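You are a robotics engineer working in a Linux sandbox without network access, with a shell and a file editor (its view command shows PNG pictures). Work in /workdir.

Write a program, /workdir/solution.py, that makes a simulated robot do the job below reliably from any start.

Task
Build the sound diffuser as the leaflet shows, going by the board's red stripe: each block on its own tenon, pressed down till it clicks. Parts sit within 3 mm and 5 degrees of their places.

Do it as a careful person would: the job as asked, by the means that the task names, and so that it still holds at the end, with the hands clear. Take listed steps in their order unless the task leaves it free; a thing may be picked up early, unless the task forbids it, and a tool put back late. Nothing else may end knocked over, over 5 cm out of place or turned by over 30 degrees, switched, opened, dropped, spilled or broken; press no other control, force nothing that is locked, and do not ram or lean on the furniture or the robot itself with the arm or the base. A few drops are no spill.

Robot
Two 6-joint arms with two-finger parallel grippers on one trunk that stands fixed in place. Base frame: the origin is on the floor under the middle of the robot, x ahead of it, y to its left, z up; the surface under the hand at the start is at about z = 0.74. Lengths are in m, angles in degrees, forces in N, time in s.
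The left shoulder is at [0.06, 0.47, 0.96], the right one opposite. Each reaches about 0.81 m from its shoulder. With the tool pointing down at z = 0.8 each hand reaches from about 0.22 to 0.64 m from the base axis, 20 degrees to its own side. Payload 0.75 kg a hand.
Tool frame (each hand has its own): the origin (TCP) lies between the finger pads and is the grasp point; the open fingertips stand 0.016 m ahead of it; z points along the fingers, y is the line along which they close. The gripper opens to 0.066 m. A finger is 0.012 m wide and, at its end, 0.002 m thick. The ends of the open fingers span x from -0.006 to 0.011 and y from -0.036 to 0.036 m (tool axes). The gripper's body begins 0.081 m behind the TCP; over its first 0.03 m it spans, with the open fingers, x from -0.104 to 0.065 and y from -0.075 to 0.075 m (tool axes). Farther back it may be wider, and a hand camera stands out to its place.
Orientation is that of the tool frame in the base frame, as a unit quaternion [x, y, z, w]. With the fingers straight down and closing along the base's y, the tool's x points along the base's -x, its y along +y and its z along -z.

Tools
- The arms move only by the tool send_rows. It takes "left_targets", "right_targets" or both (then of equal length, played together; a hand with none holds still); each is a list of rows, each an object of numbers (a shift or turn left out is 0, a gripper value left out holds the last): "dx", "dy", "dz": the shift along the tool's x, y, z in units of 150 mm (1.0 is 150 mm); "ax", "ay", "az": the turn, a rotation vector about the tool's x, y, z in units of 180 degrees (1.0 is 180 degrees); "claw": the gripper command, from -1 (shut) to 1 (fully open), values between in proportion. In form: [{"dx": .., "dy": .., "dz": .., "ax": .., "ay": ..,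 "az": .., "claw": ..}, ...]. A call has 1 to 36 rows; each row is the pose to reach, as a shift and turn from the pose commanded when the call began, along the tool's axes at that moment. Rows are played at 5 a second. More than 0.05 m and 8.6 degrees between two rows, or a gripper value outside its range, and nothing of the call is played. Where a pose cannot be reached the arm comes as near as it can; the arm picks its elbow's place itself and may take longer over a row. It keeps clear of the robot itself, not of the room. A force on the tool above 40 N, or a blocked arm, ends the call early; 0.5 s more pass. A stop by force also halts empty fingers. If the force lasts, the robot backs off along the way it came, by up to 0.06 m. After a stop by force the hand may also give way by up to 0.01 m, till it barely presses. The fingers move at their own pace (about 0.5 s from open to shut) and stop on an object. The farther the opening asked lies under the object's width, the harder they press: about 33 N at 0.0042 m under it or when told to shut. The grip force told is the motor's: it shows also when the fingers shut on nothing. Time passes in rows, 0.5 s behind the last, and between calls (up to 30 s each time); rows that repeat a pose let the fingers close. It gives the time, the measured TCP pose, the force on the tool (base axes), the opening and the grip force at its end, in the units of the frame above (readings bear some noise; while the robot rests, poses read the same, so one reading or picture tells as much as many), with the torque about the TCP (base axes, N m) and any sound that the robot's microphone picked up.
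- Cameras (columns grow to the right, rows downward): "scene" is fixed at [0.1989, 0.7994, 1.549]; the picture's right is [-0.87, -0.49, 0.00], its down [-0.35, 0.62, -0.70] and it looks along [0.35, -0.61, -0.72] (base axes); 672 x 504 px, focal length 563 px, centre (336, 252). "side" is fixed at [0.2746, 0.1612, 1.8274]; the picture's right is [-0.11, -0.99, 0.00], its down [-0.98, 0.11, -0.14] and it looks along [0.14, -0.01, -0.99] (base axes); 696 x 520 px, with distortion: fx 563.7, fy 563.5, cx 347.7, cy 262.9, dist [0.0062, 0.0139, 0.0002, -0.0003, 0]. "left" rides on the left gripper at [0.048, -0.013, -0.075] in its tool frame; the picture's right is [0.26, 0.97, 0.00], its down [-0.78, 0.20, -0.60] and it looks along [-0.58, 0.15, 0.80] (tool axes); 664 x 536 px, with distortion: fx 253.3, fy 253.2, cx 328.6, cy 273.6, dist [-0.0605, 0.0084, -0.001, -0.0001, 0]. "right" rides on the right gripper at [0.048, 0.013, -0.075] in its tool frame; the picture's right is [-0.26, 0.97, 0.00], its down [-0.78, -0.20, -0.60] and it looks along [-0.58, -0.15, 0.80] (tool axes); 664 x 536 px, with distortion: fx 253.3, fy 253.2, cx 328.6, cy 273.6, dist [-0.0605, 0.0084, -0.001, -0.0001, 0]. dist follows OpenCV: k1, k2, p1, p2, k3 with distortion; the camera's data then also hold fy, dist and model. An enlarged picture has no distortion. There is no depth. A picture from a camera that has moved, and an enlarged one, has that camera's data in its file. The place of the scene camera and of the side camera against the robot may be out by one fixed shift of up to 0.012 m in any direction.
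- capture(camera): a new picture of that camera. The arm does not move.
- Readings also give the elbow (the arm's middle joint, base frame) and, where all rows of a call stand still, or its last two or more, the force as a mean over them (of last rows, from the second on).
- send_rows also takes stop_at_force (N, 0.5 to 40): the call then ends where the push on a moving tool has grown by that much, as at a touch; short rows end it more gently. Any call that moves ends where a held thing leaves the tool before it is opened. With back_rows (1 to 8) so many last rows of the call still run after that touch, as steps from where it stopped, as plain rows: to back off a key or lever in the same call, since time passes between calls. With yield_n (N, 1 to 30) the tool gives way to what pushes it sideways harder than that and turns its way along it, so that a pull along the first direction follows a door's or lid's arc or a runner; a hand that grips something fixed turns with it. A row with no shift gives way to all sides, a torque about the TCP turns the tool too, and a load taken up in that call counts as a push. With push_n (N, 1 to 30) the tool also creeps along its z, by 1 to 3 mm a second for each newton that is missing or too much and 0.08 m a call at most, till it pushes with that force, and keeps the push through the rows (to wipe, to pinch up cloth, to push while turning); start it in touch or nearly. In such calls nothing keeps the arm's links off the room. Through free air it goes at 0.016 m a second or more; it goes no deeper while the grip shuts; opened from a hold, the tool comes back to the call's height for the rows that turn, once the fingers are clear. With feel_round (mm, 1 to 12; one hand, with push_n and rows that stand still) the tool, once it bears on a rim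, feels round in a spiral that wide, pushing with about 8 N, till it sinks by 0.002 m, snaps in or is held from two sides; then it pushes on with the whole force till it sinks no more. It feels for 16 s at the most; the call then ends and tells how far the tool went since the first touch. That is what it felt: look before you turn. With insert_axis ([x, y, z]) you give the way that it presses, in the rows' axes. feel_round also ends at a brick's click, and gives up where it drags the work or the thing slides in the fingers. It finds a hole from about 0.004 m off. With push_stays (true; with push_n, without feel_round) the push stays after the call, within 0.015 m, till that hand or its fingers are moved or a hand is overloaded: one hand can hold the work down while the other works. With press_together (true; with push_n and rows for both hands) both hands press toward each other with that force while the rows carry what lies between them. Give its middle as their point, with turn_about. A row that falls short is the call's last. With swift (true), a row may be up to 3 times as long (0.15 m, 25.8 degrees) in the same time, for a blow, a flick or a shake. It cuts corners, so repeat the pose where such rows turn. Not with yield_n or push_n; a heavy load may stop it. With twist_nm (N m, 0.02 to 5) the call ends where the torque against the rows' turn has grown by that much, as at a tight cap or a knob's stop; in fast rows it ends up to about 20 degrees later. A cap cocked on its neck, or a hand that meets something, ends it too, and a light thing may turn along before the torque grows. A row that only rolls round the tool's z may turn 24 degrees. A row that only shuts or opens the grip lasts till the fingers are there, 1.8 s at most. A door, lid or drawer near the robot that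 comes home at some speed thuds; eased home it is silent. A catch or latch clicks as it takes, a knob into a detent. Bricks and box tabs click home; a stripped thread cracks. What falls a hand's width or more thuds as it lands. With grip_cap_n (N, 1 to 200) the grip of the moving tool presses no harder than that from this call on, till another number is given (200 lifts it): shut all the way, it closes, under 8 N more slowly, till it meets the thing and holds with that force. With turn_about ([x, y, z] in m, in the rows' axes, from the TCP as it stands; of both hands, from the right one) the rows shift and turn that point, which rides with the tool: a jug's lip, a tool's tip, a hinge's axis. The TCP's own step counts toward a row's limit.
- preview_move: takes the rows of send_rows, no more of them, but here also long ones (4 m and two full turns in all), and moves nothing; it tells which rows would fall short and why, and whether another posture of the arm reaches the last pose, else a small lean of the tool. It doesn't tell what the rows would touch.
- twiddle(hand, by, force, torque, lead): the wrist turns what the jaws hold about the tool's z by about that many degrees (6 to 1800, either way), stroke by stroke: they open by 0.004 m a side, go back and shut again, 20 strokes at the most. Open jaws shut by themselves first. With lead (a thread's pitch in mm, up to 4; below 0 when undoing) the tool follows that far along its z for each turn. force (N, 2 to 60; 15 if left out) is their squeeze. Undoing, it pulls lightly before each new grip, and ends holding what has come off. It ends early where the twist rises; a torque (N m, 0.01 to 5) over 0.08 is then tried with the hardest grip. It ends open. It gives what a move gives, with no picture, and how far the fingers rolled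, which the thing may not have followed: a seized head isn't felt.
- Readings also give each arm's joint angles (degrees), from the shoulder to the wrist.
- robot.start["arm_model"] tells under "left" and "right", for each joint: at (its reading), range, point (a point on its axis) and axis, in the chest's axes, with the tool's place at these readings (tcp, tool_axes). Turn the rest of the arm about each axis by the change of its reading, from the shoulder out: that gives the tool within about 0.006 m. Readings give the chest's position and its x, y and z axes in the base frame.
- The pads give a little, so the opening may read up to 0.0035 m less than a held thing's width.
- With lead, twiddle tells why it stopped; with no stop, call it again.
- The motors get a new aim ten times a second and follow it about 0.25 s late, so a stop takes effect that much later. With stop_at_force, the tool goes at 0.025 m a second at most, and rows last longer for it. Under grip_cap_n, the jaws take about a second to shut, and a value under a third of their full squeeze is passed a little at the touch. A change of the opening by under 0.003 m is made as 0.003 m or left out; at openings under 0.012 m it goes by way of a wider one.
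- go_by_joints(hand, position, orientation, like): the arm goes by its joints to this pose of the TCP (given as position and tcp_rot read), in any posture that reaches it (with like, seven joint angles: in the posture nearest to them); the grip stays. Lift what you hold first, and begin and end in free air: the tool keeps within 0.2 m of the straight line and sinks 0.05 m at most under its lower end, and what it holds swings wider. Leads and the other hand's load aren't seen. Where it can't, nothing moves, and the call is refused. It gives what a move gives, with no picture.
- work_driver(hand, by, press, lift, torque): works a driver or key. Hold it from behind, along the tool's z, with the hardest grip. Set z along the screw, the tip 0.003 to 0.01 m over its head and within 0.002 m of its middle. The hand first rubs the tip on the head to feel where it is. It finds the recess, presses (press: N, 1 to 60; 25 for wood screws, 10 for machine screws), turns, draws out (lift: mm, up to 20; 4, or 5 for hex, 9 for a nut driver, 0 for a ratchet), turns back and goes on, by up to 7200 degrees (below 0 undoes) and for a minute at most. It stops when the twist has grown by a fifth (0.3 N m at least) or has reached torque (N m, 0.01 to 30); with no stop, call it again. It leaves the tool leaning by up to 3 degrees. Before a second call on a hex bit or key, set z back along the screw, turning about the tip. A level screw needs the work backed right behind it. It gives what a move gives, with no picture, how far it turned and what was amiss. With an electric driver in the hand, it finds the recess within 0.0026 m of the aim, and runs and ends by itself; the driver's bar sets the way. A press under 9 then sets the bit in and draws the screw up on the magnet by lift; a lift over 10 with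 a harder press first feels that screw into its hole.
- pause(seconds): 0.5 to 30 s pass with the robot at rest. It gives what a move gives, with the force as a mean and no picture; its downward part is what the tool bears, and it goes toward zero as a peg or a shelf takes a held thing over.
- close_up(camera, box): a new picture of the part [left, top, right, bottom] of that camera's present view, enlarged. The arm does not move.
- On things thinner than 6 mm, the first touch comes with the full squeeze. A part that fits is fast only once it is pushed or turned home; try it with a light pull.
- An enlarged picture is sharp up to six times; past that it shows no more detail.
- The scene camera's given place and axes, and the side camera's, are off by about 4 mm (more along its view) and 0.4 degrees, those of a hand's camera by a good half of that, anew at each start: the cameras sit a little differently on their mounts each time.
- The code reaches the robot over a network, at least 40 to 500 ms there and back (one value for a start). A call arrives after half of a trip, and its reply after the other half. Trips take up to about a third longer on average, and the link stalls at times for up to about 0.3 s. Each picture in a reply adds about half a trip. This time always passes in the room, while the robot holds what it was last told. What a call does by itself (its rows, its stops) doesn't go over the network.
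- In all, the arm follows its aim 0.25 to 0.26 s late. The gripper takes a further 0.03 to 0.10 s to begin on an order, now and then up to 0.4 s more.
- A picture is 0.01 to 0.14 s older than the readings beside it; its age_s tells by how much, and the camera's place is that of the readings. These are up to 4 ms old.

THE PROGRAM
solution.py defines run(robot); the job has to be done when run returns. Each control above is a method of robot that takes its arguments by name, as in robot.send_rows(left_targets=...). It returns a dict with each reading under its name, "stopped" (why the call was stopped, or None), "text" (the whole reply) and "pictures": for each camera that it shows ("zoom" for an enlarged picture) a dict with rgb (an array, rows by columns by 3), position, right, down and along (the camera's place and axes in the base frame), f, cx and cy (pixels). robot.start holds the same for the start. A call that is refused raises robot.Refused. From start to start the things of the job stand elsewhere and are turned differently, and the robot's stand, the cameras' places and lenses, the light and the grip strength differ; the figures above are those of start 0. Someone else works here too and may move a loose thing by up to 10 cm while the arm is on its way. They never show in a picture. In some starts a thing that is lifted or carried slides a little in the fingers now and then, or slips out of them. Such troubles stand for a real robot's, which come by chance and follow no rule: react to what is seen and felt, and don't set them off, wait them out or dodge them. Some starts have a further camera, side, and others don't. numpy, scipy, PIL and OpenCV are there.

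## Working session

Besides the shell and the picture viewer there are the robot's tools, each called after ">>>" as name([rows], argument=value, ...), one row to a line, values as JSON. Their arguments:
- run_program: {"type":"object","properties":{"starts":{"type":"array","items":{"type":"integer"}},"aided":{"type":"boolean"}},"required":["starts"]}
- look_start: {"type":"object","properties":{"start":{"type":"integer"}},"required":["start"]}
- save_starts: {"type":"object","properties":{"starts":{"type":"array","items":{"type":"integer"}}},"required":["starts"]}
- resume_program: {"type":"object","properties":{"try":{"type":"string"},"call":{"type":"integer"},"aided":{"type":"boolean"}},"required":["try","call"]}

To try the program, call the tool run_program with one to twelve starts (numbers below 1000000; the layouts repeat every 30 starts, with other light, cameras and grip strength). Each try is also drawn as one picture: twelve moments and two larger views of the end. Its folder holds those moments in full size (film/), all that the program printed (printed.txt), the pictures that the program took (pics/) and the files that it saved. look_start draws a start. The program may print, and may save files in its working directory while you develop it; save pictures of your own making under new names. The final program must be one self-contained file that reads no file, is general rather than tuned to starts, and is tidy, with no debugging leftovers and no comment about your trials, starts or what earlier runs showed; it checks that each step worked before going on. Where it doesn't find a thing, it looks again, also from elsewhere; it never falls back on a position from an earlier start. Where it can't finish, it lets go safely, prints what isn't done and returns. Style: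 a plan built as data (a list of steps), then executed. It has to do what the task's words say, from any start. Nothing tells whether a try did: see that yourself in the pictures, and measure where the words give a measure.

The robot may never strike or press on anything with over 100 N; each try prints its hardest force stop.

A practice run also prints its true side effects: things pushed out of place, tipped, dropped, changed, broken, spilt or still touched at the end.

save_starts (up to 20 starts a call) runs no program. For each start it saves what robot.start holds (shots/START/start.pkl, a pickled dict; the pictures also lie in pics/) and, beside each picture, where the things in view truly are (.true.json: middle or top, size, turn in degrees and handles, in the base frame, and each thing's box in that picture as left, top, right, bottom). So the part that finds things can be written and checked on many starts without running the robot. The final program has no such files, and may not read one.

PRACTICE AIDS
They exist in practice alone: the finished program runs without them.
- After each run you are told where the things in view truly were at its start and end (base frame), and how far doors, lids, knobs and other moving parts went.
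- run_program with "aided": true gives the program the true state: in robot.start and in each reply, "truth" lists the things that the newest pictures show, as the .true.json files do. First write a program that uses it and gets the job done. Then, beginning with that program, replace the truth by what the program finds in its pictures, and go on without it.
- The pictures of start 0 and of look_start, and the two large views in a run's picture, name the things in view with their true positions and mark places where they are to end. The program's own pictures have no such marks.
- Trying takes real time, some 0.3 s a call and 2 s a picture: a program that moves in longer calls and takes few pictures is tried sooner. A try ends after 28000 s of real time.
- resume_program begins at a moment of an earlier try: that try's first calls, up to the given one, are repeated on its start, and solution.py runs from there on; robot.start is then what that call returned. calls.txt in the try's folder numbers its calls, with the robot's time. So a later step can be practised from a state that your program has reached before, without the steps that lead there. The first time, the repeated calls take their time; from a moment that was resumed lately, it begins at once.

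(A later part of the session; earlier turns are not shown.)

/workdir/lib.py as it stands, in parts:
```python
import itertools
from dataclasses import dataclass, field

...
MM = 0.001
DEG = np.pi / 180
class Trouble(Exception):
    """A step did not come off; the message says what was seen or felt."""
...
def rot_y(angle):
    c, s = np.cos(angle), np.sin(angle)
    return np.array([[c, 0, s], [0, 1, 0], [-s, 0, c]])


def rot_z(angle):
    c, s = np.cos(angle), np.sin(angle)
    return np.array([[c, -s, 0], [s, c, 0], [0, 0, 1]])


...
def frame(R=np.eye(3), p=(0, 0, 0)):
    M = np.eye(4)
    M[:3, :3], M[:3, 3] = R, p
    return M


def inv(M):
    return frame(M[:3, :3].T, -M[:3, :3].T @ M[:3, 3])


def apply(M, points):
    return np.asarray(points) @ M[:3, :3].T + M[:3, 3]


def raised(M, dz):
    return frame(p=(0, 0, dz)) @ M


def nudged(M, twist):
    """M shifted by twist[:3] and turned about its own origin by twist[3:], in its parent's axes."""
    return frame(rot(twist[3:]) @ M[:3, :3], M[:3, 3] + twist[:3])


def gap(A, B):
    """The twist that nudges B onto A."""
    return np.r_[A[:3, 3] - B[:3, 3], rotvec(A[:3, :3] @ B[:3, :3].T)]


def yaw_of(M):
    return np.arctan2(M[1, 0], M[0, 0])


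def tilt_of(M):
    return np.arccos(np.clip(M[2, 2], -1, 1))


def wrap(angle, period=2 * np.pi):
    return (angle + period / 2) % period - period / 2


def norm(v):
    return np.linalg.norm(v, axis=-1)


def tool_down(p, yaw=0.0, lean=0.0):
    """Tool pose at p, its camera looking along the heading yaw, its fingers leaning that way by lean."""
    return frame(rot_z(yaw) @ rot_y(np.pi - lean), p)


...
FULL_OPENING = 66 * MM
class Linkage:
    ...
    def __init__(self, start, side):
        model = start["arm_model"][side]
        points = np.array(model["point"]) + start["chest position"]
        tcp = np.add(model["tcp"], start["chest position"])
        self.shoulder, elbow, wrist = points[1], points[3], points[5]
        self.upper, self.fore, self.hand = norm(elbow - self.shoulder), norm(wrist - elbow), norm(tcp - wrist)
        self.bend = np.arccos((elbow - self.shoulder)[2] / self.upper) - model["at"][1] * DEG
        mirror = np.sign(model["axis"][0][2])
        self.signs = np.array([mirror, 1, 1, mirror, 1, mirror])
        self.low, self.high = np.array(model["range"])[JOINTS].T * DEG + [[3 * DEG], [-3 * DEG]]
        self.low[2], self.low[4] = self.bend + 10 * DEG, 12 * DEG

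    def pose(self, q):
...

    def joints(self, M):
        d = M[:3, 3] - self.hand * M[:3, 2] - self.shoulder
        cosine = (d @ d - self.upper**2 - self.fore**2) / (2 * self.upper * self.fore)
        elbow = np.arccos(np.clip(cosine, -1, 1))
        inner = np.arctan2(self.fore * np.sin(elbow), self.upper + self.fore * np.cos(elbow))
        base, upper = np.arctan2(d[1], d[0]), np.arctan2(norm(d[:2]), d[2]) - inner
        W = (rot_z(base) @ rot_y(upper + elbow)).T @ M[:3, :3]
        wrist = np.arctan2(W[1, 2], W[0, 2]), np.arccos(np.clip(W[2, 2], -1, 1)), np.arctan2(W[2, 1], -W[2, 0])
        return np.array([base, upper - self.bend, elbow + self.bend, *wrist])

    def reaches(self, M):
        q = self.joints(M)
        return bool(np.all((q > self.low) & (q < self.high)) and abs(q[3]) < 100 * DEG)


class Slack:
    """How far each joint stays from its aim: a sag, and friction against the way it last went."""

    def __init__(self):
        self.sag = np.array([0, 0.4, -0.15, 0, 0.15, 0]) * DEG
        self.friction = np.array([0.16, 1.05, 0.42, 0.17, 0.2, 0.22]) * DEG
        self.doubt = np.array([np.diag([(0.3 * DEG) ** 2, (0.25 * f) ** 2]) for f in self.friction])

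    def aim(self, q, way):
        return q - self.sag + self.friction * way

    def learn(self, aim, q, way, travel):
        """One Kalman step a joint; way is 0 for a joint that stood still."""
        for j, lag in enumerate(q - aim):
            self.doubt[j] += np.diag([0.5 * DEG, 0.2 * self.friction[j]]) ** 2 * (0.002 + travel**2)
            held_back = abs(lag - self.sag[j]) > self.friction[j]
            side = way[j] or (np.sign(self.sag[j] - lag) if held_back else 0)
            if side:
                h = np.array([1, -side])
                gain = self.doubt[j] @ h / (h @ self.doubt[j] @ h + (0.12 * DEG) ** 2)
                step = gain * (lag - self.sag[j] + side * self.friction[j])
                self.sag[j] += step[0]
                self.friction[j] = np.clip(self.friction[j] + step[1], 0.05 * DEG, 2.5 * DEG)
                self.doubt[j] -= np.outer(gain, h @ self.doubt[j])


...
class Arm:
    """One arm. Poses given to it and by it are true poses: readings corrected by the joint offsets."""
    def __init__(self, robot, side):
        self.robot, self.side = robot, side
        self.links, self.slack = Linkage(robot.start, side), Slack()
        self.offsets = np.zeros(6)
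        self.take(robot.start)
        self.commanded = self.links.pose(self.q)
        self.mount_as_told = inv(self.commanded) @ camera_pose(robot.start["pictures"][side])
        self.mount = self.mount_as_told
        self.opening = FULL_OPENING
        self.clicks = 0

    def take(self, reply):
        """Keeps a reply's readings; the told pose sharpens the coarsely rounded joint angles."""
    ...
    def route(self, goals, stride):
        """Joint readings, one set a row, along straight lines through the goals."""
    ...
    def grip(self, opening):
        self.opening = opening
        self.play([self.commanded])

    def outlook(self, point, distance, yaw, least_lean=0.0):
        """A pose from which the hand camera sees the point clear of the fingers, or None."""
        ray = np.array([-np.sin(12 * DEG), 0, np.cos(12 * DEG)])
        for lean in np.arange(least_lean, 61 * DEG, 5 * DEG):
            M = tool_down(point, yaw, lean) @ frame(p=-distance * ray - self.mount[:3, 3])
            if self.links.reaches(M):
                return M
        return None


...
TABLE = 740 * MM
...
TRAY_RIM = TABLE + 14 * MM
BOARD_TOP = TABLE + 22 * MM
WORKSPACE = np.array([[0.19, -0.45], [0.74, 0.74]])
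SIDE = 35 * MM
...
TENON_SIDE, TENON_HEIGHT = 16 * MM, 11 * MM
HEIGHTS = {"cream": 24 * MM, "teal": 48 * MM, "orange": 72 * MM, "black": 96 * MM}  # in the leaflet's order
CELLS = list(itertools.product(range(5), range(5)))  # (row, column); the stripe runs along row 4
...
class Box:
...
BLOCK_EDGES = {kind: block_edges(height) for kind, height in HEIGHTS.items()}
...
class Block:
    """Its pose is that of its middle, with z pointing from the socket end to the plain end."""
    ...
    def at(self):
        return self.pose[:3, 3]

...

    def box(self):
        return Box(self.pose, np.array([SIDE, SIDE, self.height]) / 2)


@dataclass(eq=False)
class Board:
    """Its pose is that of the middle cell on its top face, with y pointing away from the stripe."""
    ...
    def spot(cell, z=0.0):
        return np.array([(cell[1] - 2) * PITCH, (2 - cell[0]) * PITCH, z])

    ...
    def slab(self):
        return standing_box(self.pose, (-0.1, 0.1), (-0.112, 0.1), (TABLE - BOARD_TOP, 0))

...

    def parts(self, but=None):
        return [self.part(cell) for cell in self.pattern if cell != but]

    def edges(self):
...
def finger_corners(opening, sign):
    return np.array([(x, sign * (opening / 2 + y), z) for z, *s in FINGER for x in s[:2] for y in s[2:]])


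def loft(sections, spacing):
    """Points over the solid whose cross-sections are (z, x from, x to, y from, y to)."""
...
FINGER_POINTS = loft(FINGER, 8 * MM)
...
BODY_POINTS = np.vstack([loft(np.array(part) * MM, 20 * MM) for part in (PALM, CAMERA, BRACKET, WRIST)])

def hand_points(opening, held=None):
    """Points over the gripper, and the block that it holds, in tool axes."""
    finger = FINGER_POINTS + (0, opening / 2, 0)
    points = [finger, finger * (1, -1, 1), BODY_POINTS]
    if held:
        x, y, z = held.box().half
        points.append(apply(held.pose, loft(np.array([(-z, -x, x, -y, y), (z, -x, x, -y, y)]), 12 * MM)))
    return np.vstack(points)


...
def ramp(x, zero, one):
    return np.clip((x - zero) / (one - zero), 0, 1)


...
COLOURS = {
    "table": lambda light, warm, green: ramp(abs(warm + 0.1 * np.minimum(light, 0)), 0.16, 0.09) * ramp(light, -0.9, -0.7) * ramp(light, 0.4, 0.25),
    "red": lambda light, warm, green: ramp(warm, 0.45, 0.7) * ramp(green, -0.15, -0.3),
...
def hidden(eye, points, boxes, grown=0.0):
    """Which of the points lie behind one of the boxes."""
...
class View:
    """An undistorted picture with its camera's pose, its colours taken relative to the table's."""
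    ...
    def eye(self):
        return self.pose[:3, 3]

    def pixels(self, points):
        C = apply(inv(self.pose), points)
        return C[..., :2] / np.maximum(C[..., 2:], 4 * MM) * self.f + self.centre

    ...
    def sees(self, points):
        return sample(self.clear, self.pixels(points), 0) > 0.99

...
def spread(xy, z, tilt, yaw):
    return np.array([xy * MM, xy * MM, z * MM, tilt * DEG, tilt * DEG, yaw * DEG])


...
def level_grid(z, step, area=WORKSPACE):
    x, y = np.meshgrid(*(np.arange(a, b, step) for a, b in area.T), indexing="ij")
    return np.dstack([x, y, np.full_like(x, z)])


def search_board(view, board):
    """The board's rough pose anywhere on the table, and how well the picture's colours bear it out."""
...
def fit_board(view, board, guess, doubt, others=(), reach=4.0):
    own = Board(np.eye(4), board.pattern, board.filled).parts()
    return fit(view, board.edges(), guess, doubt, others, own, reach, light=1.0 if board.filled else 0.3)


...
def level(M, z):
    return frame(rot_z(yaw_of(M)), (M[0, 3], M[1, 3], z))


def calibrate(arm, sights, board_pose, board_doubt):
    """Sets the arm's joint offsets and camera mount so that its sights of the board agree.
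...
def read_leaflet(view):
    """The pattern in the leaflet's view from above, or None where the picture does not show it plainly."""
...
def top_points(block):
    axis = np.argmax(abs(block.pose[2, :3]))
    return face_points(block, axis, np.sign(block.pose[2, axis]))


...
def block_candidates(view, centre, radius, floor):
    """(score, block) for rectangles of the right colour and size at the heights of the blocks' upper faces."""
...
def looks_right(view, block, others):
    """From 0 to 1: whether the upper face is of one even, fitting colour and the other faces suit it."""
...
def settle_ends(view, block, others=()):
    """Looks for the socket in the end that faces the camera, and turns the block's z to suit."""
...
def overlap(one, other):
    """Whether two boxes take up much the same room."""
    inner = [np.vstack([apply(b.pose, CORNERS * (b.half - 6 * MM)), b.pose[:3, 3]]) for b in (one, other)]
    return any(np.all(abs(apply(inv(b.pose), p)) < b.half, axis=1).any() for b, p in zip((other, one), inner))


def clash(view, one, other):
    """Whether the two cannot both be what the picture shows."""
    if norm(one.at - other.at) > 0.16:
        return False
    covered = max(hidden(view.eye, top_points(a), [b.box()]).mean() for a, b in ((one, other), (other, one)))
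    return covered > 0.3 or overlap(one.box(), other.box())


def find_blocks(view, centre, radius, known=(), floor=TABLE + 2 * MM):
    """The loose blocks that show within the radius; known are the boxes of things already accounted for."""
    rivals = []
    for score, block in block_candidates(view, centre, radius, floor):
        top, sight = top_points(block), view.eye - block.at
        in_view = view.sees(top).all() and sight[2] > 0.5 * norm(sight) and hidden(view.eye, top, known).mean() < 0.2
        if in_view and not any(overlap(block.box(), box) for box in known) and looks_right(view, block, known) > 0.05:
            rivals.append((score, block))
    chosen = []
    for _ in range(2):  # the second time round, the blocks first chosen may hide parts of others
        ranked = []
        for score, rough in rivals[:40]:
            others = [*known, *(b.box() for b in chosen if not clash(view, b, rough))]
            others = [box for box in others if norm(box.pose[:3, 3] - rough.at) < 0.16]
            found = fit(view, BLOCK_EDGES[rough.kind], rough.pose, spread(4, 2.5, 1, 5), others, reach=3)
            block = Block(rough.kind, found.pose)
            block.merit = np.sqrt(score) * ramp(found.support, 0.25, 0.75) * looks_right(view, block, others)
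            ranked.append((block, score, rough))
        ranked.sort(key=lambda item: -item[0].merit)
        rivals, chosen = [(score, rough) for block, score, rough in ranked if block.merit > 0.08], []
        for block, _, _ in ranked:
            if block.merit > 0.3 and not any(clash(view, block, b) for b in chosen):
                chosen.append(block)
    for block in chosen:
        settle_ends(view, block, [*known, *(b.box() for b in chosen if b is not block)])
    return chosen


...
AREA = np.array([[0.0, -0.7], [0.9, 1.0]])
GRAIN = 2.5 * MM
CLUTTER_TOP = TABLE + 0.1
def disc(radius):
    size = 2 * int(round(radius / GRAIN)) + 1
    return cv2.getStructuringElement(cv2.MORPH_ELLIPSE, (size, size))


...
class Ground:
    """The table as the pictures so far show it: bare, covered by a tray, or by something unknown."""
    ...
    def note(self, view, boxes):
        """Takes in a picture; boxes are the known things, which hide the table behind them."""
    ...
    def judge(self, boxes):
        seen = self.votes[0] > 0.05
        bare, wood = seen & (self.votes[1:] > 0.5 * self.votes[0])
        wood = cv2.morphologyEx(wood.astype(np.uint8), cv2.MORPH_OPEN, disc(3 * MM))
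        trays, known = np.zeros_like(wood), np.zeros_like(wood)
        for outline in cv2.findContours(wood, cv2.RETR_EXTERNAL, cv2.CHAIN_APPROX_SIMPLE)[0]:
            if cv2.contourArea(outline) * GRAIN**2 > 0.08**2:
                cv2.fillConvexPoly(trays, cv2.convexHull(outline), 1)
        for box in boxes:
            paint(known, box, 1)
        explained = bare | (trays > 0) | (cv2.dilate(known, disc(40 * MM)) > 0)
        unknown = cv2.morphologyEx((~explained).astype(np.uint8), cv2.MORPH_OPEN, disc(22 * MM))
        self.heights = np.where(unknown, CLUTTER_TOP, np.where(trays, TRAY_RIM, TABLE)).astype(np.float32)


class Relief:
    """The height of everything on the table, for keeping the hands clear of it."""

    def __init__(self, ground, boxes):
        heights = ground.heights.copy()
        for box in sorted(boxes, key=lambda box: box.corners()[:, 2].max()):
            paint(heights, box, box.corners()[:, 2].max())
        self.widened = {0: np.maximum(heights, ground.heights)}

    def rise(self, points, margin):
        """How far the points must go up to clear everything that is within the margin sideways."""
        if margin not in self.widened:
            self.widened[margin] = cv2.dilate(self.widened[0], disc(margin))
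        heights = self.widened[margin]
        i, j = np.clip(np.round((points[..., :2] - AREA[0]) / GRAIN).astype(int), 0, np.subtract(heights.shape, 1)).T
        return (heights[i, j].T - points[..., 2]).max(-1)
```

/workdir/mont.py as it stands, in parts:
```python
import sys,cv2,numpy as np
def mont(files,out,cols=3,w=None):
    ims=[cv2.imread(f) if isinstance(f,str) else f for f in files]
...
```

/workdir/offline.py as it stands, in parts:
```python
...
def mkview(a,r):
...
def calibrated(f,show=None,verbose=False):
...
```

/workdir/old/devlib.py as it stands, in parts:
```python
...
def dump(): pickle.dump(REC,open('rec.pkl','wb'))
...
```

View /workdir/view/m.png

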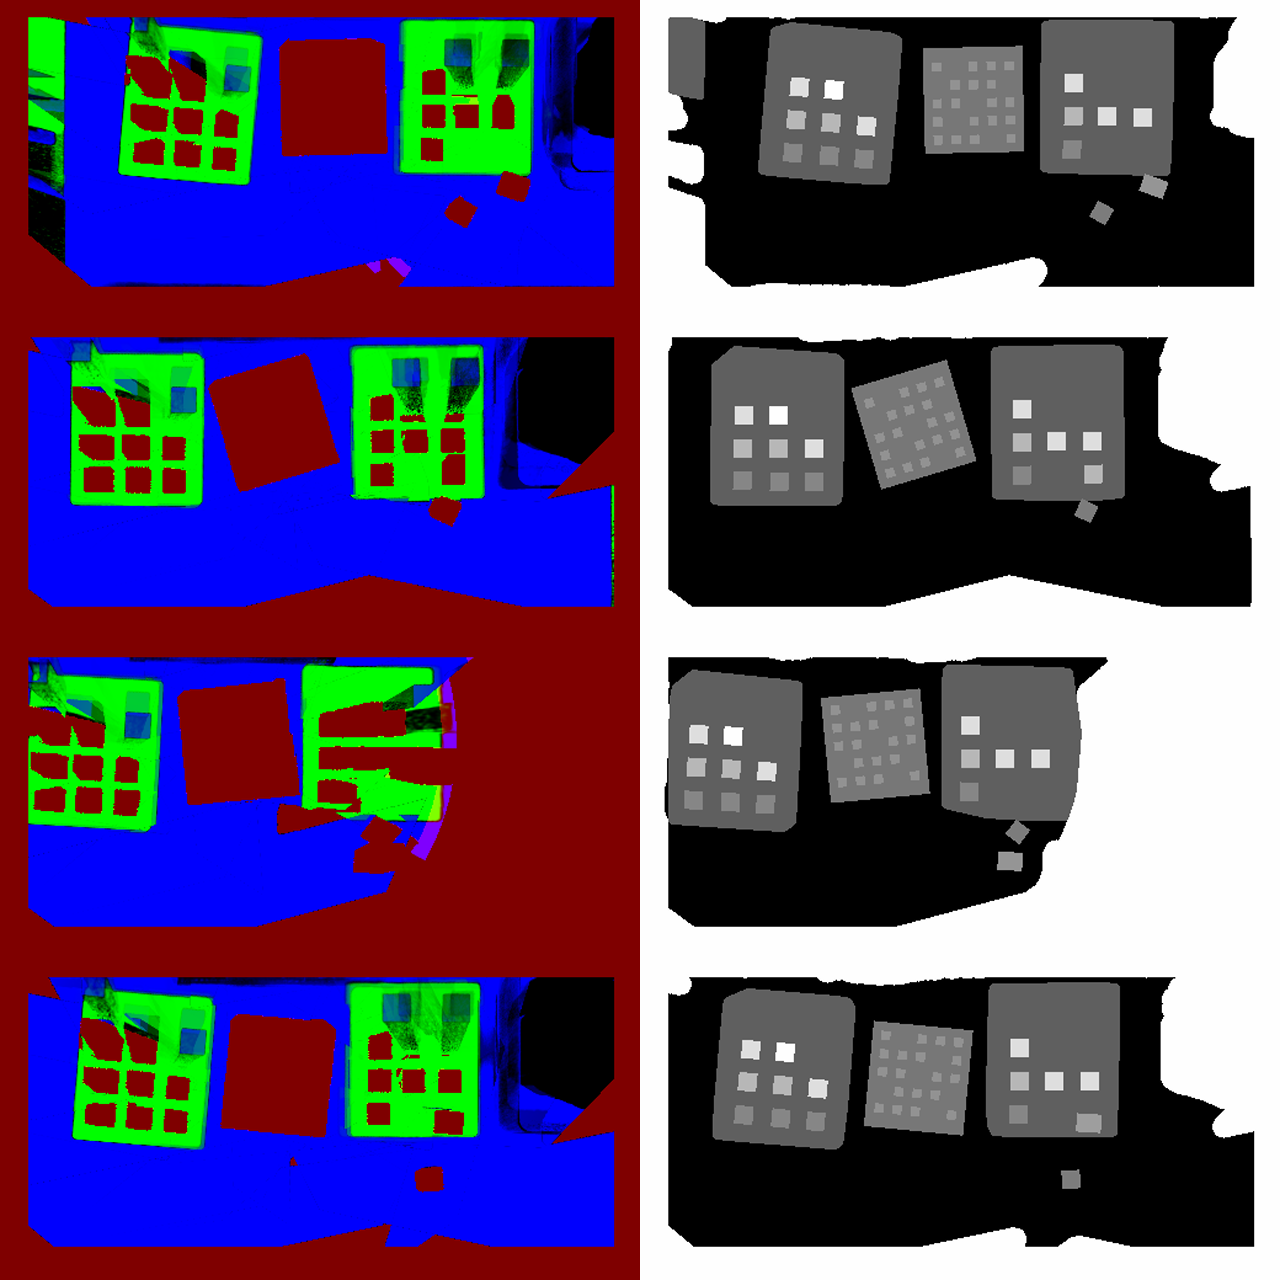

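```bash
cd /workdir && cat > /tmp/b.py <<'E'
exec(open('/workdir/offline.py').read())
ims=[]
for f in sorted(glob.glob('runs/014*/rec.pkl'))[:4]:
    d,A,board=calibrated(f)
    r=[r for r in d['rec'] if r['side']=='right' and r['tag']=='tray'][0]
    v=mkview(A['right'],r)
    l,w,g=cv2.split(v.tone)
    ims+=[v.rgb[:380,:,::-1].copy(),cv2.applyColorMap(np.clip((w[:380]+.2)/.4*255,0,255).astype(np.uint8),cv2.COLORMAP_JET),cv2.applyColorMap(np.clip((l[:380]+.8)/1.6*255,0,255).astype(np.uint8),cv2.COLORMAP_JET)]
mont(ims,'view/m.png',3,440)
E
python3 /tmp/b.py
```

```text
(no output)
```

View /workdir/view/m.png

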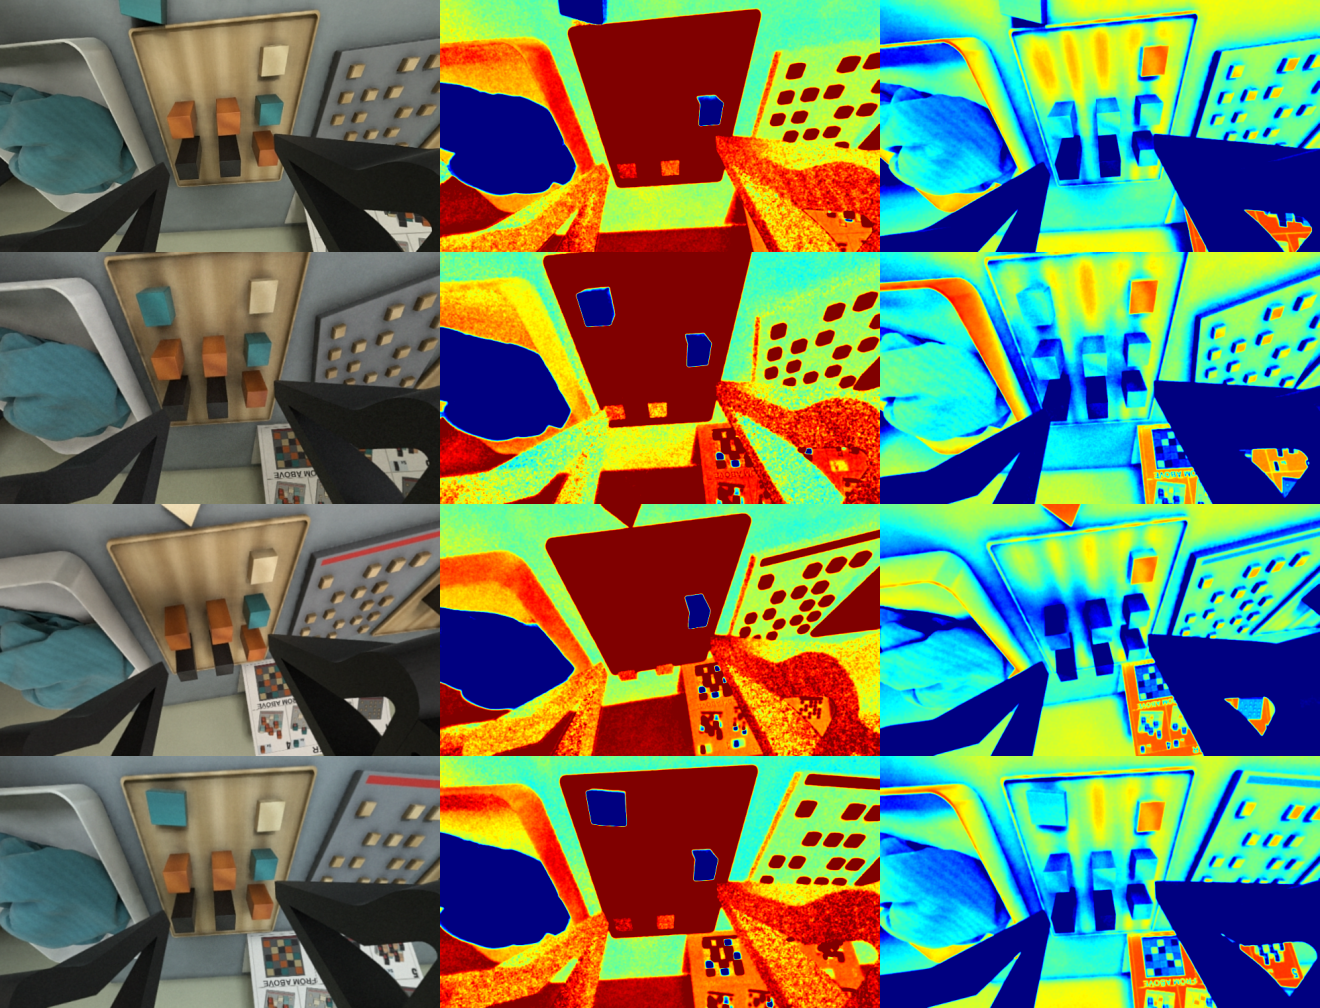

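```bash
cd /workdir && ls runs/007_start0/pics | grep png | head -30; ls runs/007_start0/pics/*left.png | head -6 | xargs python3 mont.py view/m.png 3 440
```

```text
064_left.png
069_left.png
071_left.png
077_left.png
080_left.png
083_left.png
089_left.png
092_left.png
097_left.png
099_left.png
105_left.png
107_left.png
111_left.png
113_left.png
116_left.png
121_left.png
124_left.png
130_left.png
132_left.png
135_left.png
138_left.png
141_left.png
146_left.png
148_left.png
154_left.png
156_left.png
159_left.png
161_left.png
165_left.png
169_left.png
```

View /workdir/view/m.png

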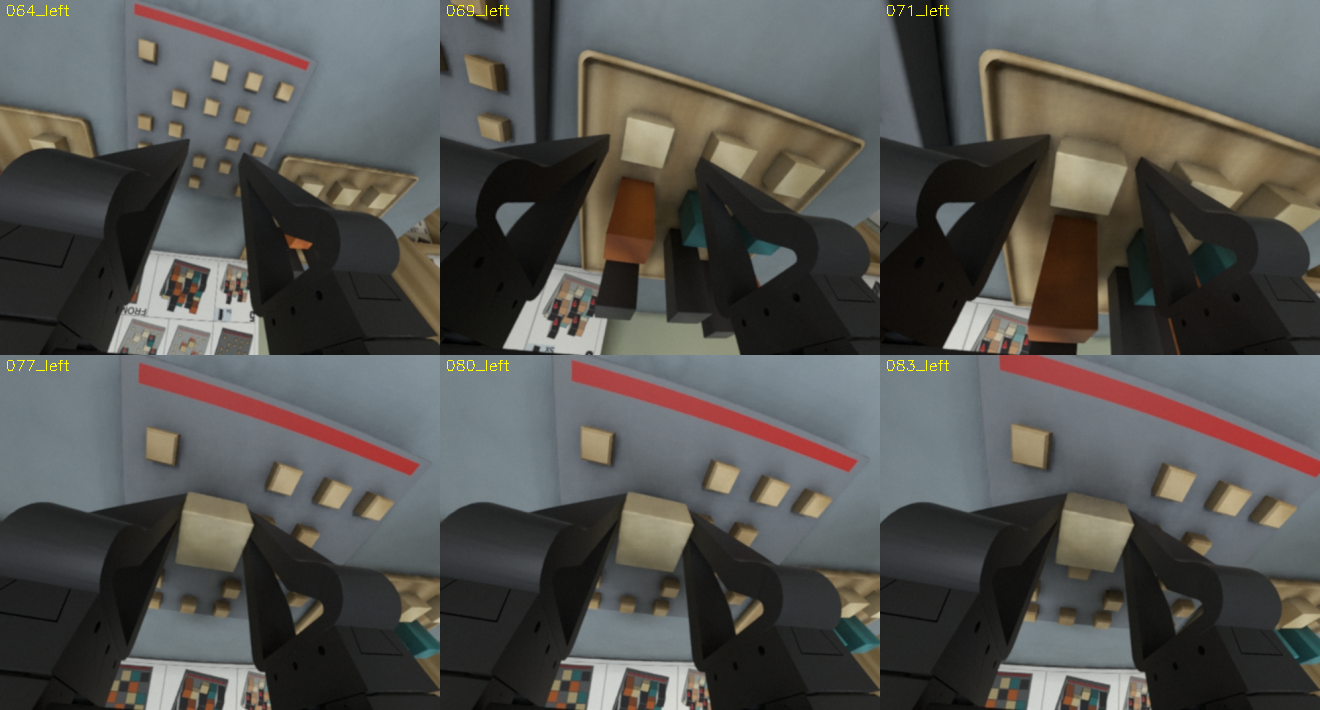

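```bash
cd /workdir && python3 - <<'E'
p='src/10_geometry.py'; s=open(p).read()
s=s.replace("import itertools\n","import copy\nimport itertools\n")
s=s.replace('''def apply(M, points):
    return np.asarray(points) @ M[:3, :3].T + M[:3, 3]
''','''def apply(M, points):
    return np.asarray(points) @ M[:3, :3].T + M[:3, 3]


def apply_each(poses, points):
    return points @ poses[:, :3, :3].transpose(0, 2, 1) + poses[:, None, :3, 3]
''')
a=s.index("def tool_down")
s=s[:a]+'''def bearing(v):
    return np.arctan2(v[..., 1], v[..., 0])


def tool_down(p, yaw):
    """Tool pose at p with the fingers straight down and the camera looking along the heading yaw."""
    return frame(rot_z(yaw) @ rot_y(np.pi), p)
'''
open(p,'w').write(s)

p='src/20_arm.py'; s=open(p).read()
s=s.replace("        self.low[2], self.low[4] = self.bend + 10 * DEG, 12 * DEG\n","        self.low[2:5], self.high[3] = (self.bend + 10 * DEG, -100 * DEG, 12 * DEG), 100 * DEG\n")
a=s.index("    def joints(self, M):"); b=s.index("class Slack")
s=s[:a]+'''    def joints(self, M):
        """The joint angles for a pose, or for each in a stack of poses."""
        d = M[..., :3, 3] - self.hand * M[..., :3, 2] - self.shoulder
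        cosine = (norm(d) ** 2 - self.upper**2 - self.fore**2) / (2 * self.upper * self.fore)
        elbow = np.arccos(np.clip(cosine, -1, 1))
        inner = np.arctan2(self.fore * np.sin(elbow), self.upper + self.fore * np.cos(elbow))
        base, upper = bearing(d), np.arctan2(norm(d[..., :2]), d[..., 2]) - inner
        x, y, z = np.moveaxis(M[..., :3, :3], (-2, -1), (0, 1))
        x, y = np.cos(base) * x + np.sin(base) * y, np.cos(base) * y - np.sin(base) * x
        x, z = np.cos(upper + elbow) * x - np.sin(upper + elbow) * z, np.cos(upper + elbow) * z + np.sin(upper + elbow) * x
        wrist = np.arctan2(y[2], x[2]), np.arccos(np.clip(z[2], -1, 1)), np.arctan2(z[1], -z[0])
        return np.stack([base, upper - self.bend, elbow + self.bend, *wrist], -1)

    def effort(self, M):
        """How awkward a pose is: infinite out of reach, and higher near the joints' limits."""
        q = self.joints(M)
        spare = np.minimum(q - self.low, self.high - q) / (np.array([10, 10, 40, 40, 20, 30]) * DEG)
        strain = 5 * np.maximum(1 - spare, 0) ** 2 + (q / (np.array([720, 720, 720, 120, 720, 240]) * DEG)) ** 2
        return np.where(spare.min(-1) > 0.1, strain.sum(-1), np.inf)


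'''+s[b:]
s=s.replace("        self.clicks = 0\n","        self.held = None  # the block in the fingers, its pose in tool axes\n        self.clicks = 0\n")
a=s.index("    def outlook(self")
s=s[:a]+'''    def heading(self, point):
        return bearing(point - self.links.shoulder)

    def outlook(self, point, distance, turn=0.0, least_lean=0.0):
        """A pose from which the hand camera sees the point clear of the fingers, or None.

        The tool leans away from the shoulder as far as it must, and is rolled by turn.
        """
        ray = np.array([-np.sin(12 * DEG), 0, np.cos(12 * DEG)])
        for lean in np.arange(least_lean, 61 * DEG, 5 * DEG):
            R = rot_z(self.heading(point)) @ rot_y(np.pi - lean) @ rot_z(-turn)
            M = frame(R, point - R @ (distance * ray + self.mount[:3, 3]))
            if self.links.effort(M) < 4:
                return M
        return None
'''
open(p,'w').write(s)

p='src/30_things.py'; s=open(p).read()
s=s.replace('''    def parts(self, but=None):
        return [self.part(cell) for cell in self.pattern if cell != but]
''','''    def parts(self):
        return [self.part(cell) for cell in self.pattern]
''')
s=s.replace('''    def box(self):
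        return Box(self.pose, np.array([SIDE, SIDE, self.height]) / 2)
''','''    def box(self):
        return Box(self.pose, np.array([SIDE, SIDE, self.height]) / 2)

    def placed(self, pose):
        return Block(self.kind, pose, self.ends_known, self.merit)
''')
open(p,'w').write(s)

p='src/40_view.py'; s=open(p).read()
s=s.replace("ramp(abs(warm + 0.1 * np.minimum(light, 0)), 0.16, 0.09)","ramp(abs(warm + 0.1 * np.minimum(light, 0)), 0.13, 0.06)")
s=s.replace('''    def pixels(self, points):''','''    def placed(self, pose):
        """The same picture, with the camera's pose given in other axes."""
        view = copy.copy(self)
        view.pose = pose
        return view

    def pixels(self, points):''')
open(p,'w').write(s)

p='src/60_ground.py'; s=open(p).read()
a=s.index("        explained = "); b=s.index("class Relief")
s=s[:a]+'''        explained = (trays | cv2.dilate(known, disc(40 * MM))) > 0
        unknown = cv2.morphologyEx((~bare & ~explained).astype(np.uint8), cv2.MORPH_OPEN, disc(22 * MM))
        clutter = cv2.morphologyEx(unknown & seen, cv2.MORPH_OPEN, disc(22 * MM))
        unknown |= cv2.dilate(clutter, disc(40 * MM)) & ~explained
        self.heights = np.where(unknown, CLUTTER_TOP, np.where(trays, TRAY_RIM, TABLE)).astype(np.float32)


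'''+s[b:]
a=s.index("    def rise(self")
s=s[:a]+'''    def rise(self, points, margin):
        """How far each point must go up to clear everything that is within the margin sideways."""
        if margin not in self.widened:
            self.widened[margin] = cv2.dilate(self.widened[0], disc(margin))
        heights = self.widened[margin]
        places = np.clip(np.round((points[..., :2] - AREA[0]) / GRAIN).astype(int), 0, np.subtract(heights.shape, 1))
        return heights[places[..., 0], places[..., 1]] - points[..., 2]
'''
open(p,'w').write(s)

p='src/55_blocks.py'; s=open(p).read()
a=s.index("def find_blocks")
s=s[:a]+'''def plain_to_see(view, block, others):
    top, sight = top_points(block), view.eye - block.at
    return view.sees(top).all() and sight[2] > 0.5 * norm(sight) and hidden(view.eye, top, others).mean() < 0.2


def refit(view, block, others):
    """The block as the picture shows it near where it is thought to be."""
    others = [box for box in others if norm(box.pose[:3, 3] - block.at) < 0.2]
    reach = np.clip(2.5 * MM * view.f / norm(view.eye - block.at), 3, 7)
    found = fit(view, BLOCK_EDGES[block.kind], block.pose, spread(4, 2.5, 1, 5), others, reach=reach)
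    seen = block.placed(found.pose)
    seen.merit = ramp(found.support, 0.25, 0.75) * looks_right(view, seen, others)
    return seen


def find_blocks(view, centre, radius, known=(), floor=TABLE + 2 * MM):
    """The loose blocks that show within the radius; known are the boxes of things already accounted for."""
    rivals = []
    for score, block in block_candidates(view, centre, radius, floor):
        free = not any(overlap(block.box(), box) for box in known if norm(box.pose[:3, 3] - block.at) < 0.2)
        if free and plain_to_see(view, block, known) and looks_right(view, block, known) > 0.05:
            rivals.append((score, block))
    chosen = []
    for _ in range(2):  # the second time round, the blocks first chosen may hide parts of others
        ranked = []
        for score, rough in rivals[:40]:
            block = refit(view, rough, [*known, *(b.box() for b in chosen if not clash(view, b, rough))])
            block.merit *= np.sqrt(score)
            ranked.append((block, score, rough))
        ranked.sort(key=lambda item: -item[0].merit)
        rivals, chosen = [(score, rough) for block, score, rough in ranked if block.merit > 0.08], []
        for block, _, _ in ranked:
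            if block.merit > 0.4 and not any(clash(view, block, b) for b in chosen):
                chosen.append(block)
    return chosen
'''
open(p,'w').write(s)
E
cat > src/65_planning.py <<'E'


# ---------------------------------------------------------------- planning grasps

PAD = np.array([3, 0, 8]) * MM  # the middle of the finger pads, in tool axes
TIP = np.array([4, 0, 16]) * MM  # the middle of the shut fingertips
QUARTERS = np.array([frame(rot_z(k * np.pi / 2)) for k in range(4)])
FITTING_LEAN = 21 * DEG  # the most that the tool leans while it fits a block


@dataclass
class Grasp:
    arm: Arm
    hold: np.ndarray  # the block's pose in tool axes
    opening: float
    cost: float


def lean_of(M):
    return np.arccos(np.clip(-M[..., 2, 2], -1, 1))


def working_effort(arm, M, headroom=70 * MM):
    """The effort of working at a pose, which the hand comes down to from above."""
    return np.maximum(arm.links.effort(M), 0.5 * arm.links.effort(raised(M, headroom))) + (lean_of(M) / (25 * DEG)) ** 2


def elbow_room(relief, M, width):
    """The opening, and the cost of the room that is left round the fingers, for a thing of this width at the pose."""
    if relief.rise(apply(M, BODY_POINTS), 15 * MM).max() < -6 * MM:
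        for play, margin, cost in ((15, 12.5, 0), (11, 10, 0.3), (8, 7.5, 0.8), (6, 5, 2), (5, 2.5, 4), (4, 0, 8)):
            opening = min(width + 2 * play * MM, FULL_OPENING)
            if relief.rise(apply(M, finger_points(opening)), margin * MM).max() < 1.5 * MM:
                return opening, cost
    return None, np.inf


def holds_on(block, leans):
    """The block's poses in tool axes for grasps from above on two opposite flanks."""
    holds, half = [], block.box().half
    for y in (*np.eye(3)[:2], *-np.eye(3)[:2]):
        x = np.cross(block.pose[2, :3], y)
        if norm(x) < 0.8:
            continue
        R = np.stack([x / norm(x), y, np.cross(x / norm(x), y)], 1)
        top = 1 / np.max(abs(R[:, 2]) / half)
        on_end = abs(R[2, 2]) > 0.7
        anchor = -R[:, 2] * (top - min((7 if on_end else 12) * MM, 2 * top - 19 * MM))
        for along, lean in itertools.product([0] if on_end else [0, half[2] - 12 * MM], leans):
            S = R @ rot_y(-lean)
            holds.append(inv(frame(S, anchor + (0, 0, along) - S @ PAD)))
    return np.array(holds).reshape(-1, 4, 4)


def grasps_on(block, arm, relief, most_lean):
    """The grasps that the arm can reach and has room for, the best first."""
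    leans = np.arange(-60, 61, 5) * DEG
    holds = holds_on(block, leans[abs(leans) < most_lean])
    poses = block.pose @ np.linalg.inv(holds)
    grasps = []
    for hold, M, effort in zip(holds, poses, working_effort(arm, poses)):
        if effort < np.inf:
            opening, cost = elbow_room(relief, M, SIDE)
            if opening:
                grasps.append(Grasp(arm, hold, opening, effort + cost))
    return sorted(grasps, key=lambda grasp: grasp.cost)


def headroom_over(board, cell):
    """How high a block's foot has to be to pass over the cell's tenon and its neighbours."""
    beside = [HEIGHTS[board.pattern[c]] for c in board.filled if np.abs(np.subtract(c, cell)).max() == 1]
    return max([TENON_HEIGHT, *beside])


def plan_fitting(arm, hold, board, cell, relief):
    """(cost, quarter turn, opening to let go with) for setting a block that is held like this on the cell."""
    poses = board.seat(cell).pose @ QUARTERS @ inv(hold)
    offsets = apply(board.pose, [board.spot(c) for c in board.pattern]) - apply(board.pose, board.spot(cell))
    options = [(np.inf, None, None)]
    for M, quarter, effort in zip(poses, QUARTERS, working_effort(arm, poses, headroom_over(board, cell) + 25 * MM)):
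        if effort < np.inf:
            behind = offsets @ M[:3, 0]
            landmarks = np.sum((behind > 10 * MM) & (behind < 85 * MM)) + 0.4 * np.sum(abs(behind) < 10 * MM)
            opening, cost = elbow_room(relief, M, SIDE)
            options.append((effort + 0.3 * cost + 4 / (1 + landmarks), quarter, opening))
    return min(options, key=lambda option: option[0])


def free_spots(relief, margin):
    """Points on the bare table with nothing within the margin."""
    spots = level_grid(TABLE, 20 * MM).reshape(-1, 3)
    return spots[relief.rise(spots, margin) < MM]


def next_grasp_effort(block, poses, arms):
    """For a block put down in each of the poses, the effort of the grasp that would come next."""
    sample_block = block.placed(poses[0])
    if sample_block.upright:
        holds, arms = holds_on(sample_block, np.arange(0, FITTING_LEAN, 5 * DEG)), [arms["left"]]
    else:
        holds, arms = holds_on(sample_block, np.array([-45, 45]) * DEG), arms.values()
        holds = holds[holds[:, 2, 2] < 0]
    tools = poses[:, None] @ np.linalg.inv(holds)
    return np.min([working_effort(arm, tools).min(1) for arm in arms], axis=0)


def put_downs(block, grasps, face, arms, relief):
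    """Yields (grasp, pose) for putting the block on the bare table on this face, the best first."""
    grasps = [grasp for grasp in grasps if grasp.hold[2, :3] @ face > np.cos(57 * DEG)][:12]
    if not grasps:
        return
    across = np.roll(abs(face), 1)
    flat, rise = np.array([across, np.cross(-face, across), -face]), abs(face) @ block.box().half
    size = norm(block.box().half * (1 - abs(face)))
    for margin in (size + 40 * MM, size + 25 * MM, size + 10 * MM):
        spots = free_spots(relief, margin)
        spots = spots[np.argsort(norm(spots - block.at))]
        yaws = np.arange(0, 360, 15) * DEG
        poses = np.array([frame(rot_z(yaw) @ flat, spot + (0, 0, rise)) for spot in spots[:240] for yaw in yaws])
        if len(poses) == 0:
            continue
        onward = next_grasp_effort(block, poses, arms) + 5 * norm(poses[:, :3, 3] - block.at)
        costs = np.array([grasp.cost + working_effort(grasp.arm, poses @ inv(grasp.hold), 40 * MM) + onward for grasp in grasps])
        for index in np.argsort(costs, axis=None)[:600]:
            i, j = np.unravel_index(index, costs.shape)
            if costs[i, j] < np.inf and elbow_room(relief, poses[j] @ inv(grasps[i].hold), SIDE)[1] < 1:
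                yield grasps[i], poses[j]


SOCKET_DOWN = [np.array([0.0, 0, -1])]
FLANK_DOWN = [*np.eye(3)[:2], *-np.eye(3)[:2]]


def plan_move(block, arms, relief, grasps=None, faces=SOCKET_DOWN + FLANK_DOWN):
    """(grasp, pose) that brings the block nearer to standing upright where the left arm can take it, or None."""
    if grasps is None:
        grasps = [grasp for arm in arms.values() for grasp in grasps_on(block, arm, relief, 58 * DEG)]
    grasps = sorted(grasps, key=lambda grasp: grasp.cost)
    for face in sorted(faces, key=lambda face: (face[2], block.pose[2, :3] @ face)):
        if face[2] and not (block.ends_known or block.upright):
            continue
        for grasp, pose in itertools.islice(put_downs(block, grasps, face, arms, relief), 0, 60, 6):
            there = block.placed(pose)
            if there.upright and grasps_on(there, arms["left"], relief, FITTING_LEAN):
                return grasp, pose
            if not there.upright and plan_move(Block(block.kind, pose, True), arms, relief, faces=SOCKET_DOWN):
                return grasp, pose
    return None


def plan_drag(board, arm, relief):
    """The shift along the table that brings all the board's cells within the arm's easy reach."""
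    outline = np.array([(-1, -1, -1), (1, -1, -1), (1, 1, -1), (-1, 1, -1)]) * board.slab().half
    outline = apply(board.slab().pose, np.linspace(outline, np.roll(outline, -1, 0), 12).reshape(-1, 3)) + (0, 0, 3 * MM)
    cells = apply(board.pose, [board.spot(cell) for cell in board.pattern if cell not in board.filled])
    shifts = level_grid(0, 10 * MM, np.array([[-0.3, -0.1], [0.1, 0.2]])).reshape(-1, 3)
    swept = outline + shifts[:, None, None] * np.linspace(0, 1, 13)[:, None, None]
    rubbing = np.clip(relief.rise(swept, 0) / (10 * MM), 0, 3).sum(2)
    crowding = (relief.rise(swept[:, -1], 12.5 * MM) > 0).sum(1)
    reach = norm((cells + shifts[:, None] - arm.links.shoulder)[..., :2]).max(1)
    stretch = np.maximum(reach - EASY_REACH, 0) / (10 * MM)
    costs = stretch**2 + 3 * np.maximum(rubbing - rubbing[:, :1], 0).sum(1) + 4 * crowding + 3 * norm(shifts)
    return shifts[np.argmin(costs)]


EASY_REACH = 0.51
E
python3 - <<'E'
p='/workdir/src/30_things.py'; s=open(p).read()
a=s.index("def hand_points")
s=s[:a]+'''def finger_points(opening):
    finger = FINGER_POINTS + (0, opening / 2, 0)
    return np.vstack([finger, finger * (1, -1, 1)])


def hand_points(opening, held=None):
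    """Points over the gripper, and the block that it holds, in tool axes."""
    points = [finger_points(opening), BODY_POINTS]
    if held:
        x, y, z = held.box().half
        points.append(apply(held.pose, loft(np.array([(-z, -x, x, -y, y), (z, -x, x, -y, y)]), 12 * MM)))
    return np.vstack(points)
'''
open(p,'w').write(s)
E
cat > src/70_bench.py <<'E'


# ---------------------------------------------------------------- looking and moving about

LOOKOUTS = [np.array([x, y, TABLE + 30 * MM]) for y in (0.58, 0.33, 0.08, -0.17) for x in (0.30, 0.47, 0.62)]


def upper_hull(values):
    """The indices at which a string drawn tight over the values touches them."""
    hull = []
    for i, value in enumerate(values):
        while len(hull) > 1 and (values[hull[-1]] - values[hull[-2]]) * (i - hull[-2]) <= (value - values[hull[-2]]) * (hull[-1] - hull[-2]) + 1e-9:
            hull.pop()
        hull.append(i)
    return hull


class Bench:
    """What the robot knows of the table, with the looks and moves that all steps share."""

    def __init__(self, robot):
        self.robot = robot
        self.arms = {side: Arm(robot, side) for side in ("left", "right")}
        self.calibrated, self.parked = [], []
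        self.ground, self.board, self.blocks = Ground(), None, []

    def boxes(self, *but):
        """All known things but these blocks, cells or the whole board."""
        boxes = [block.box() for block in self.blocks if block not in but]
        if self.board and self.board not in but:
            boxes += [self.board.slab(), *(self.board.part(cell) for cell in self.board.pattern if cell not in but)]
        return boxes

    def relief(self, *but):
        return Relief(self.ground, self.boxes(*but))

    def travel(self, arm, goal):
        """Takes the hand to the goal, over whatever stands on the way."""
        for other in self.arms.values():
            if other is not arm:
                self.park(other)
        if arm in self.parked:
            self.parked.remove(arm)
        self.cross(arm, goal)

    def cross(self, arm, goal):
        way = np.array([arm.pose, *(arm.links.pose(q + arm.offsets) for q in arm.route([goal], 10 * MM))])
        points = apply_each(way, hand_points(arm.width, arm.held))
        rise = np.maximum(self.relief().rise(points, 17.5 * MM).max(1) + 20 * MM, 0)
        if rise[0] > 8 * MM:
            arm.move(raised(way[0], rise[0]), stride=25 * MM)
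        arm.move(*(raised(way[i], rise[i]) for i in upper_hull(rise)[1:]))
        if rise[-1] > 3 * MM:
            arm.move(goal, stride=20 * MM)

    def park(self, arm):
        if arm not in self.parked:
            self.cross(arm, tool_down(arm.links.shoulder + (0.24, 0, 0.04), 0))
            self.parked.append(arm)

    def above(self, arm, M, least, margin=10 * MM):
        """The pose raised by at least so much, and as far as the hand needs to be clear of everything."""
        rise = self.relief().rise(apply(M, hand_points(arm.opening, arm.held)), margin).max()
        return raised(M, max(least, rise + 10 * MM))

    def look(self, arm):
        reply = self.robot.capture(camera=arm.side)
        arm.take(reply)
        fingers = [apply(arm.pose, finger_corners(arm.width, sign)) for sign in (-1, 1)]
        return View(reply["pictures"][arm.side], arm.pose @ arm.mount, fingers)

    def look_at(self, arm, point, distance, turn=0.0, least_lean=0.0):
        """A picture of the point from the arm's camera, or None where the arm cannot get one."""
        M = arm.outlook(point, distance, turn, least_lean)
        if M is None:
            return None
        if arm.opening < FULL_OPENING:
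            self.travel(arm, self.above(arm, arm.pose, 0))
            arm.grip(FULL_OPENING)
        self.travel(arm, self.above(arm, M, 0, 17.5 * MM))
        return self.look(arm)

    def nearest_arms(self, point):
        return sorted(self.calibrated, key=lambda arm: norm(point - arm.links.shoulder))

    def follow_board(self, view, others=(), wide=False):
        """The board as the picture shows it near where it was, or None; wide searches the whole table."""
        others = [*others, *self.boxes(self.board)]
        reach = np.clip(3 * MM * view.f / (view.eye[2] - BOARD_TOP), 3, 6)
        guesses = [search_board(view, self.board)[0]] if wide else []
        guesses += [nudged(self.board.pose, np.r_[x, y, 0, 0, 0, 0] * 4 * MM) for x in (0, -1, 1) for y in (0, -1, 1)]
        best = None
        for guess in guesses:
            found = fit_board(view, self.board, guess, spread(4, 2, 0.7, 1.5), others, reach)
            if found.seen > 150 and found.support > (best.support if best else 0.45):
                best = found
            if best and best.support > 0.7:
                break
        if best:
            self.board.pose = level(best.pose, BOARD_TOP)
        return best

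    def note_blocks(self, view, centre, radius):
        """Brings the list of loose blocks, and the map of the table, up to date from a picture."""
        doubted = []
        for block in sorted(self.blocks, key=lambda block: norm(block.at - view.eye)):
            others = self.boxes(block, *doubted)
            if norm((block.at - centre)[:2]) < radius and plain_to_see(view, block, others):
                seen = refit(view, block, others)
                block.merit = (block.merit + seen.merit) / 2
                if seen.merit > 0.4:
                    block.pose = seen.pose
                else:
                    doubted.append(block)
        found = find_blocks(view, centre, radius, self.boxes(*doubted))
        gone = [old for old in doubted if old.merit < 0.3 or any(clash(view, old, new) for new in found)]
        self.blocks = [block for block in self.blocks if block not in gone] + found
        for block in self.blocks:
            if block not in doubted and not block.ends_known and norm((block.at - centre)[:2]) < radius:
                settle_ends(view, block, self.boxes(block))
        self.ground.note(view, self.boxes())

    def survey(self, point, distance=0.3, turn=0.0):
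        for arm in self.nearest_arms(point):
            view = self.look_at(arm, point, distance, turn)
            if view:
                return self.note_blocks(view, point, 0.24)

    def missing(self):
        """The kinds of which fewer loose blocks are known than the board still needs."""
        needed = [kind for cell, kind in self.board.pattern.items() if cell not in self.board.filled]
        return [kind for kind in HEIGHTS if sum(block.kind == kind for block in self.blocks) < needed.count(kind)]

    def take_stock(self, near):
        """Looks round, first near the point, till every block that is still needed is accounted for."""
        near = np.array([*np.clip(near[:2], *WORKSPACE), TABLE + 30 * MM])
        points = [near, *sorted(LOOKOUTS, key=lambda point: norm(point - near))]
        for turn, point in itertools.product((0, 90 * DEG), points):
            self.survey(point, turn=turn)
            if not self.missing():
                return
E
cat > src/80_job.py <<'E'


# ---------------------------------------------------------------- the steps of the job

CALIBRATION_VIEWS = [(0.28, 0, 10), (0.24, 75, 0), (0.24, -75, 0), (0.2, 0, 25), (0.3, 135, 0), (0.3, -135, 0), (0.36, 100, 0), (0.36, -100, 0)]


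class Job(Bench):
    def views_of_table(self, least_lean=0.0):
        """Yields pictures from the scene camera, then from the hands at one lookout after another."""
        yield View(self.robot.capture(camera="scene")["pictures"]["scene"])
        for point in sorted(LOOKOUTS, key=lambda point: norm(point - (0.6, 0.2, TABLE))):
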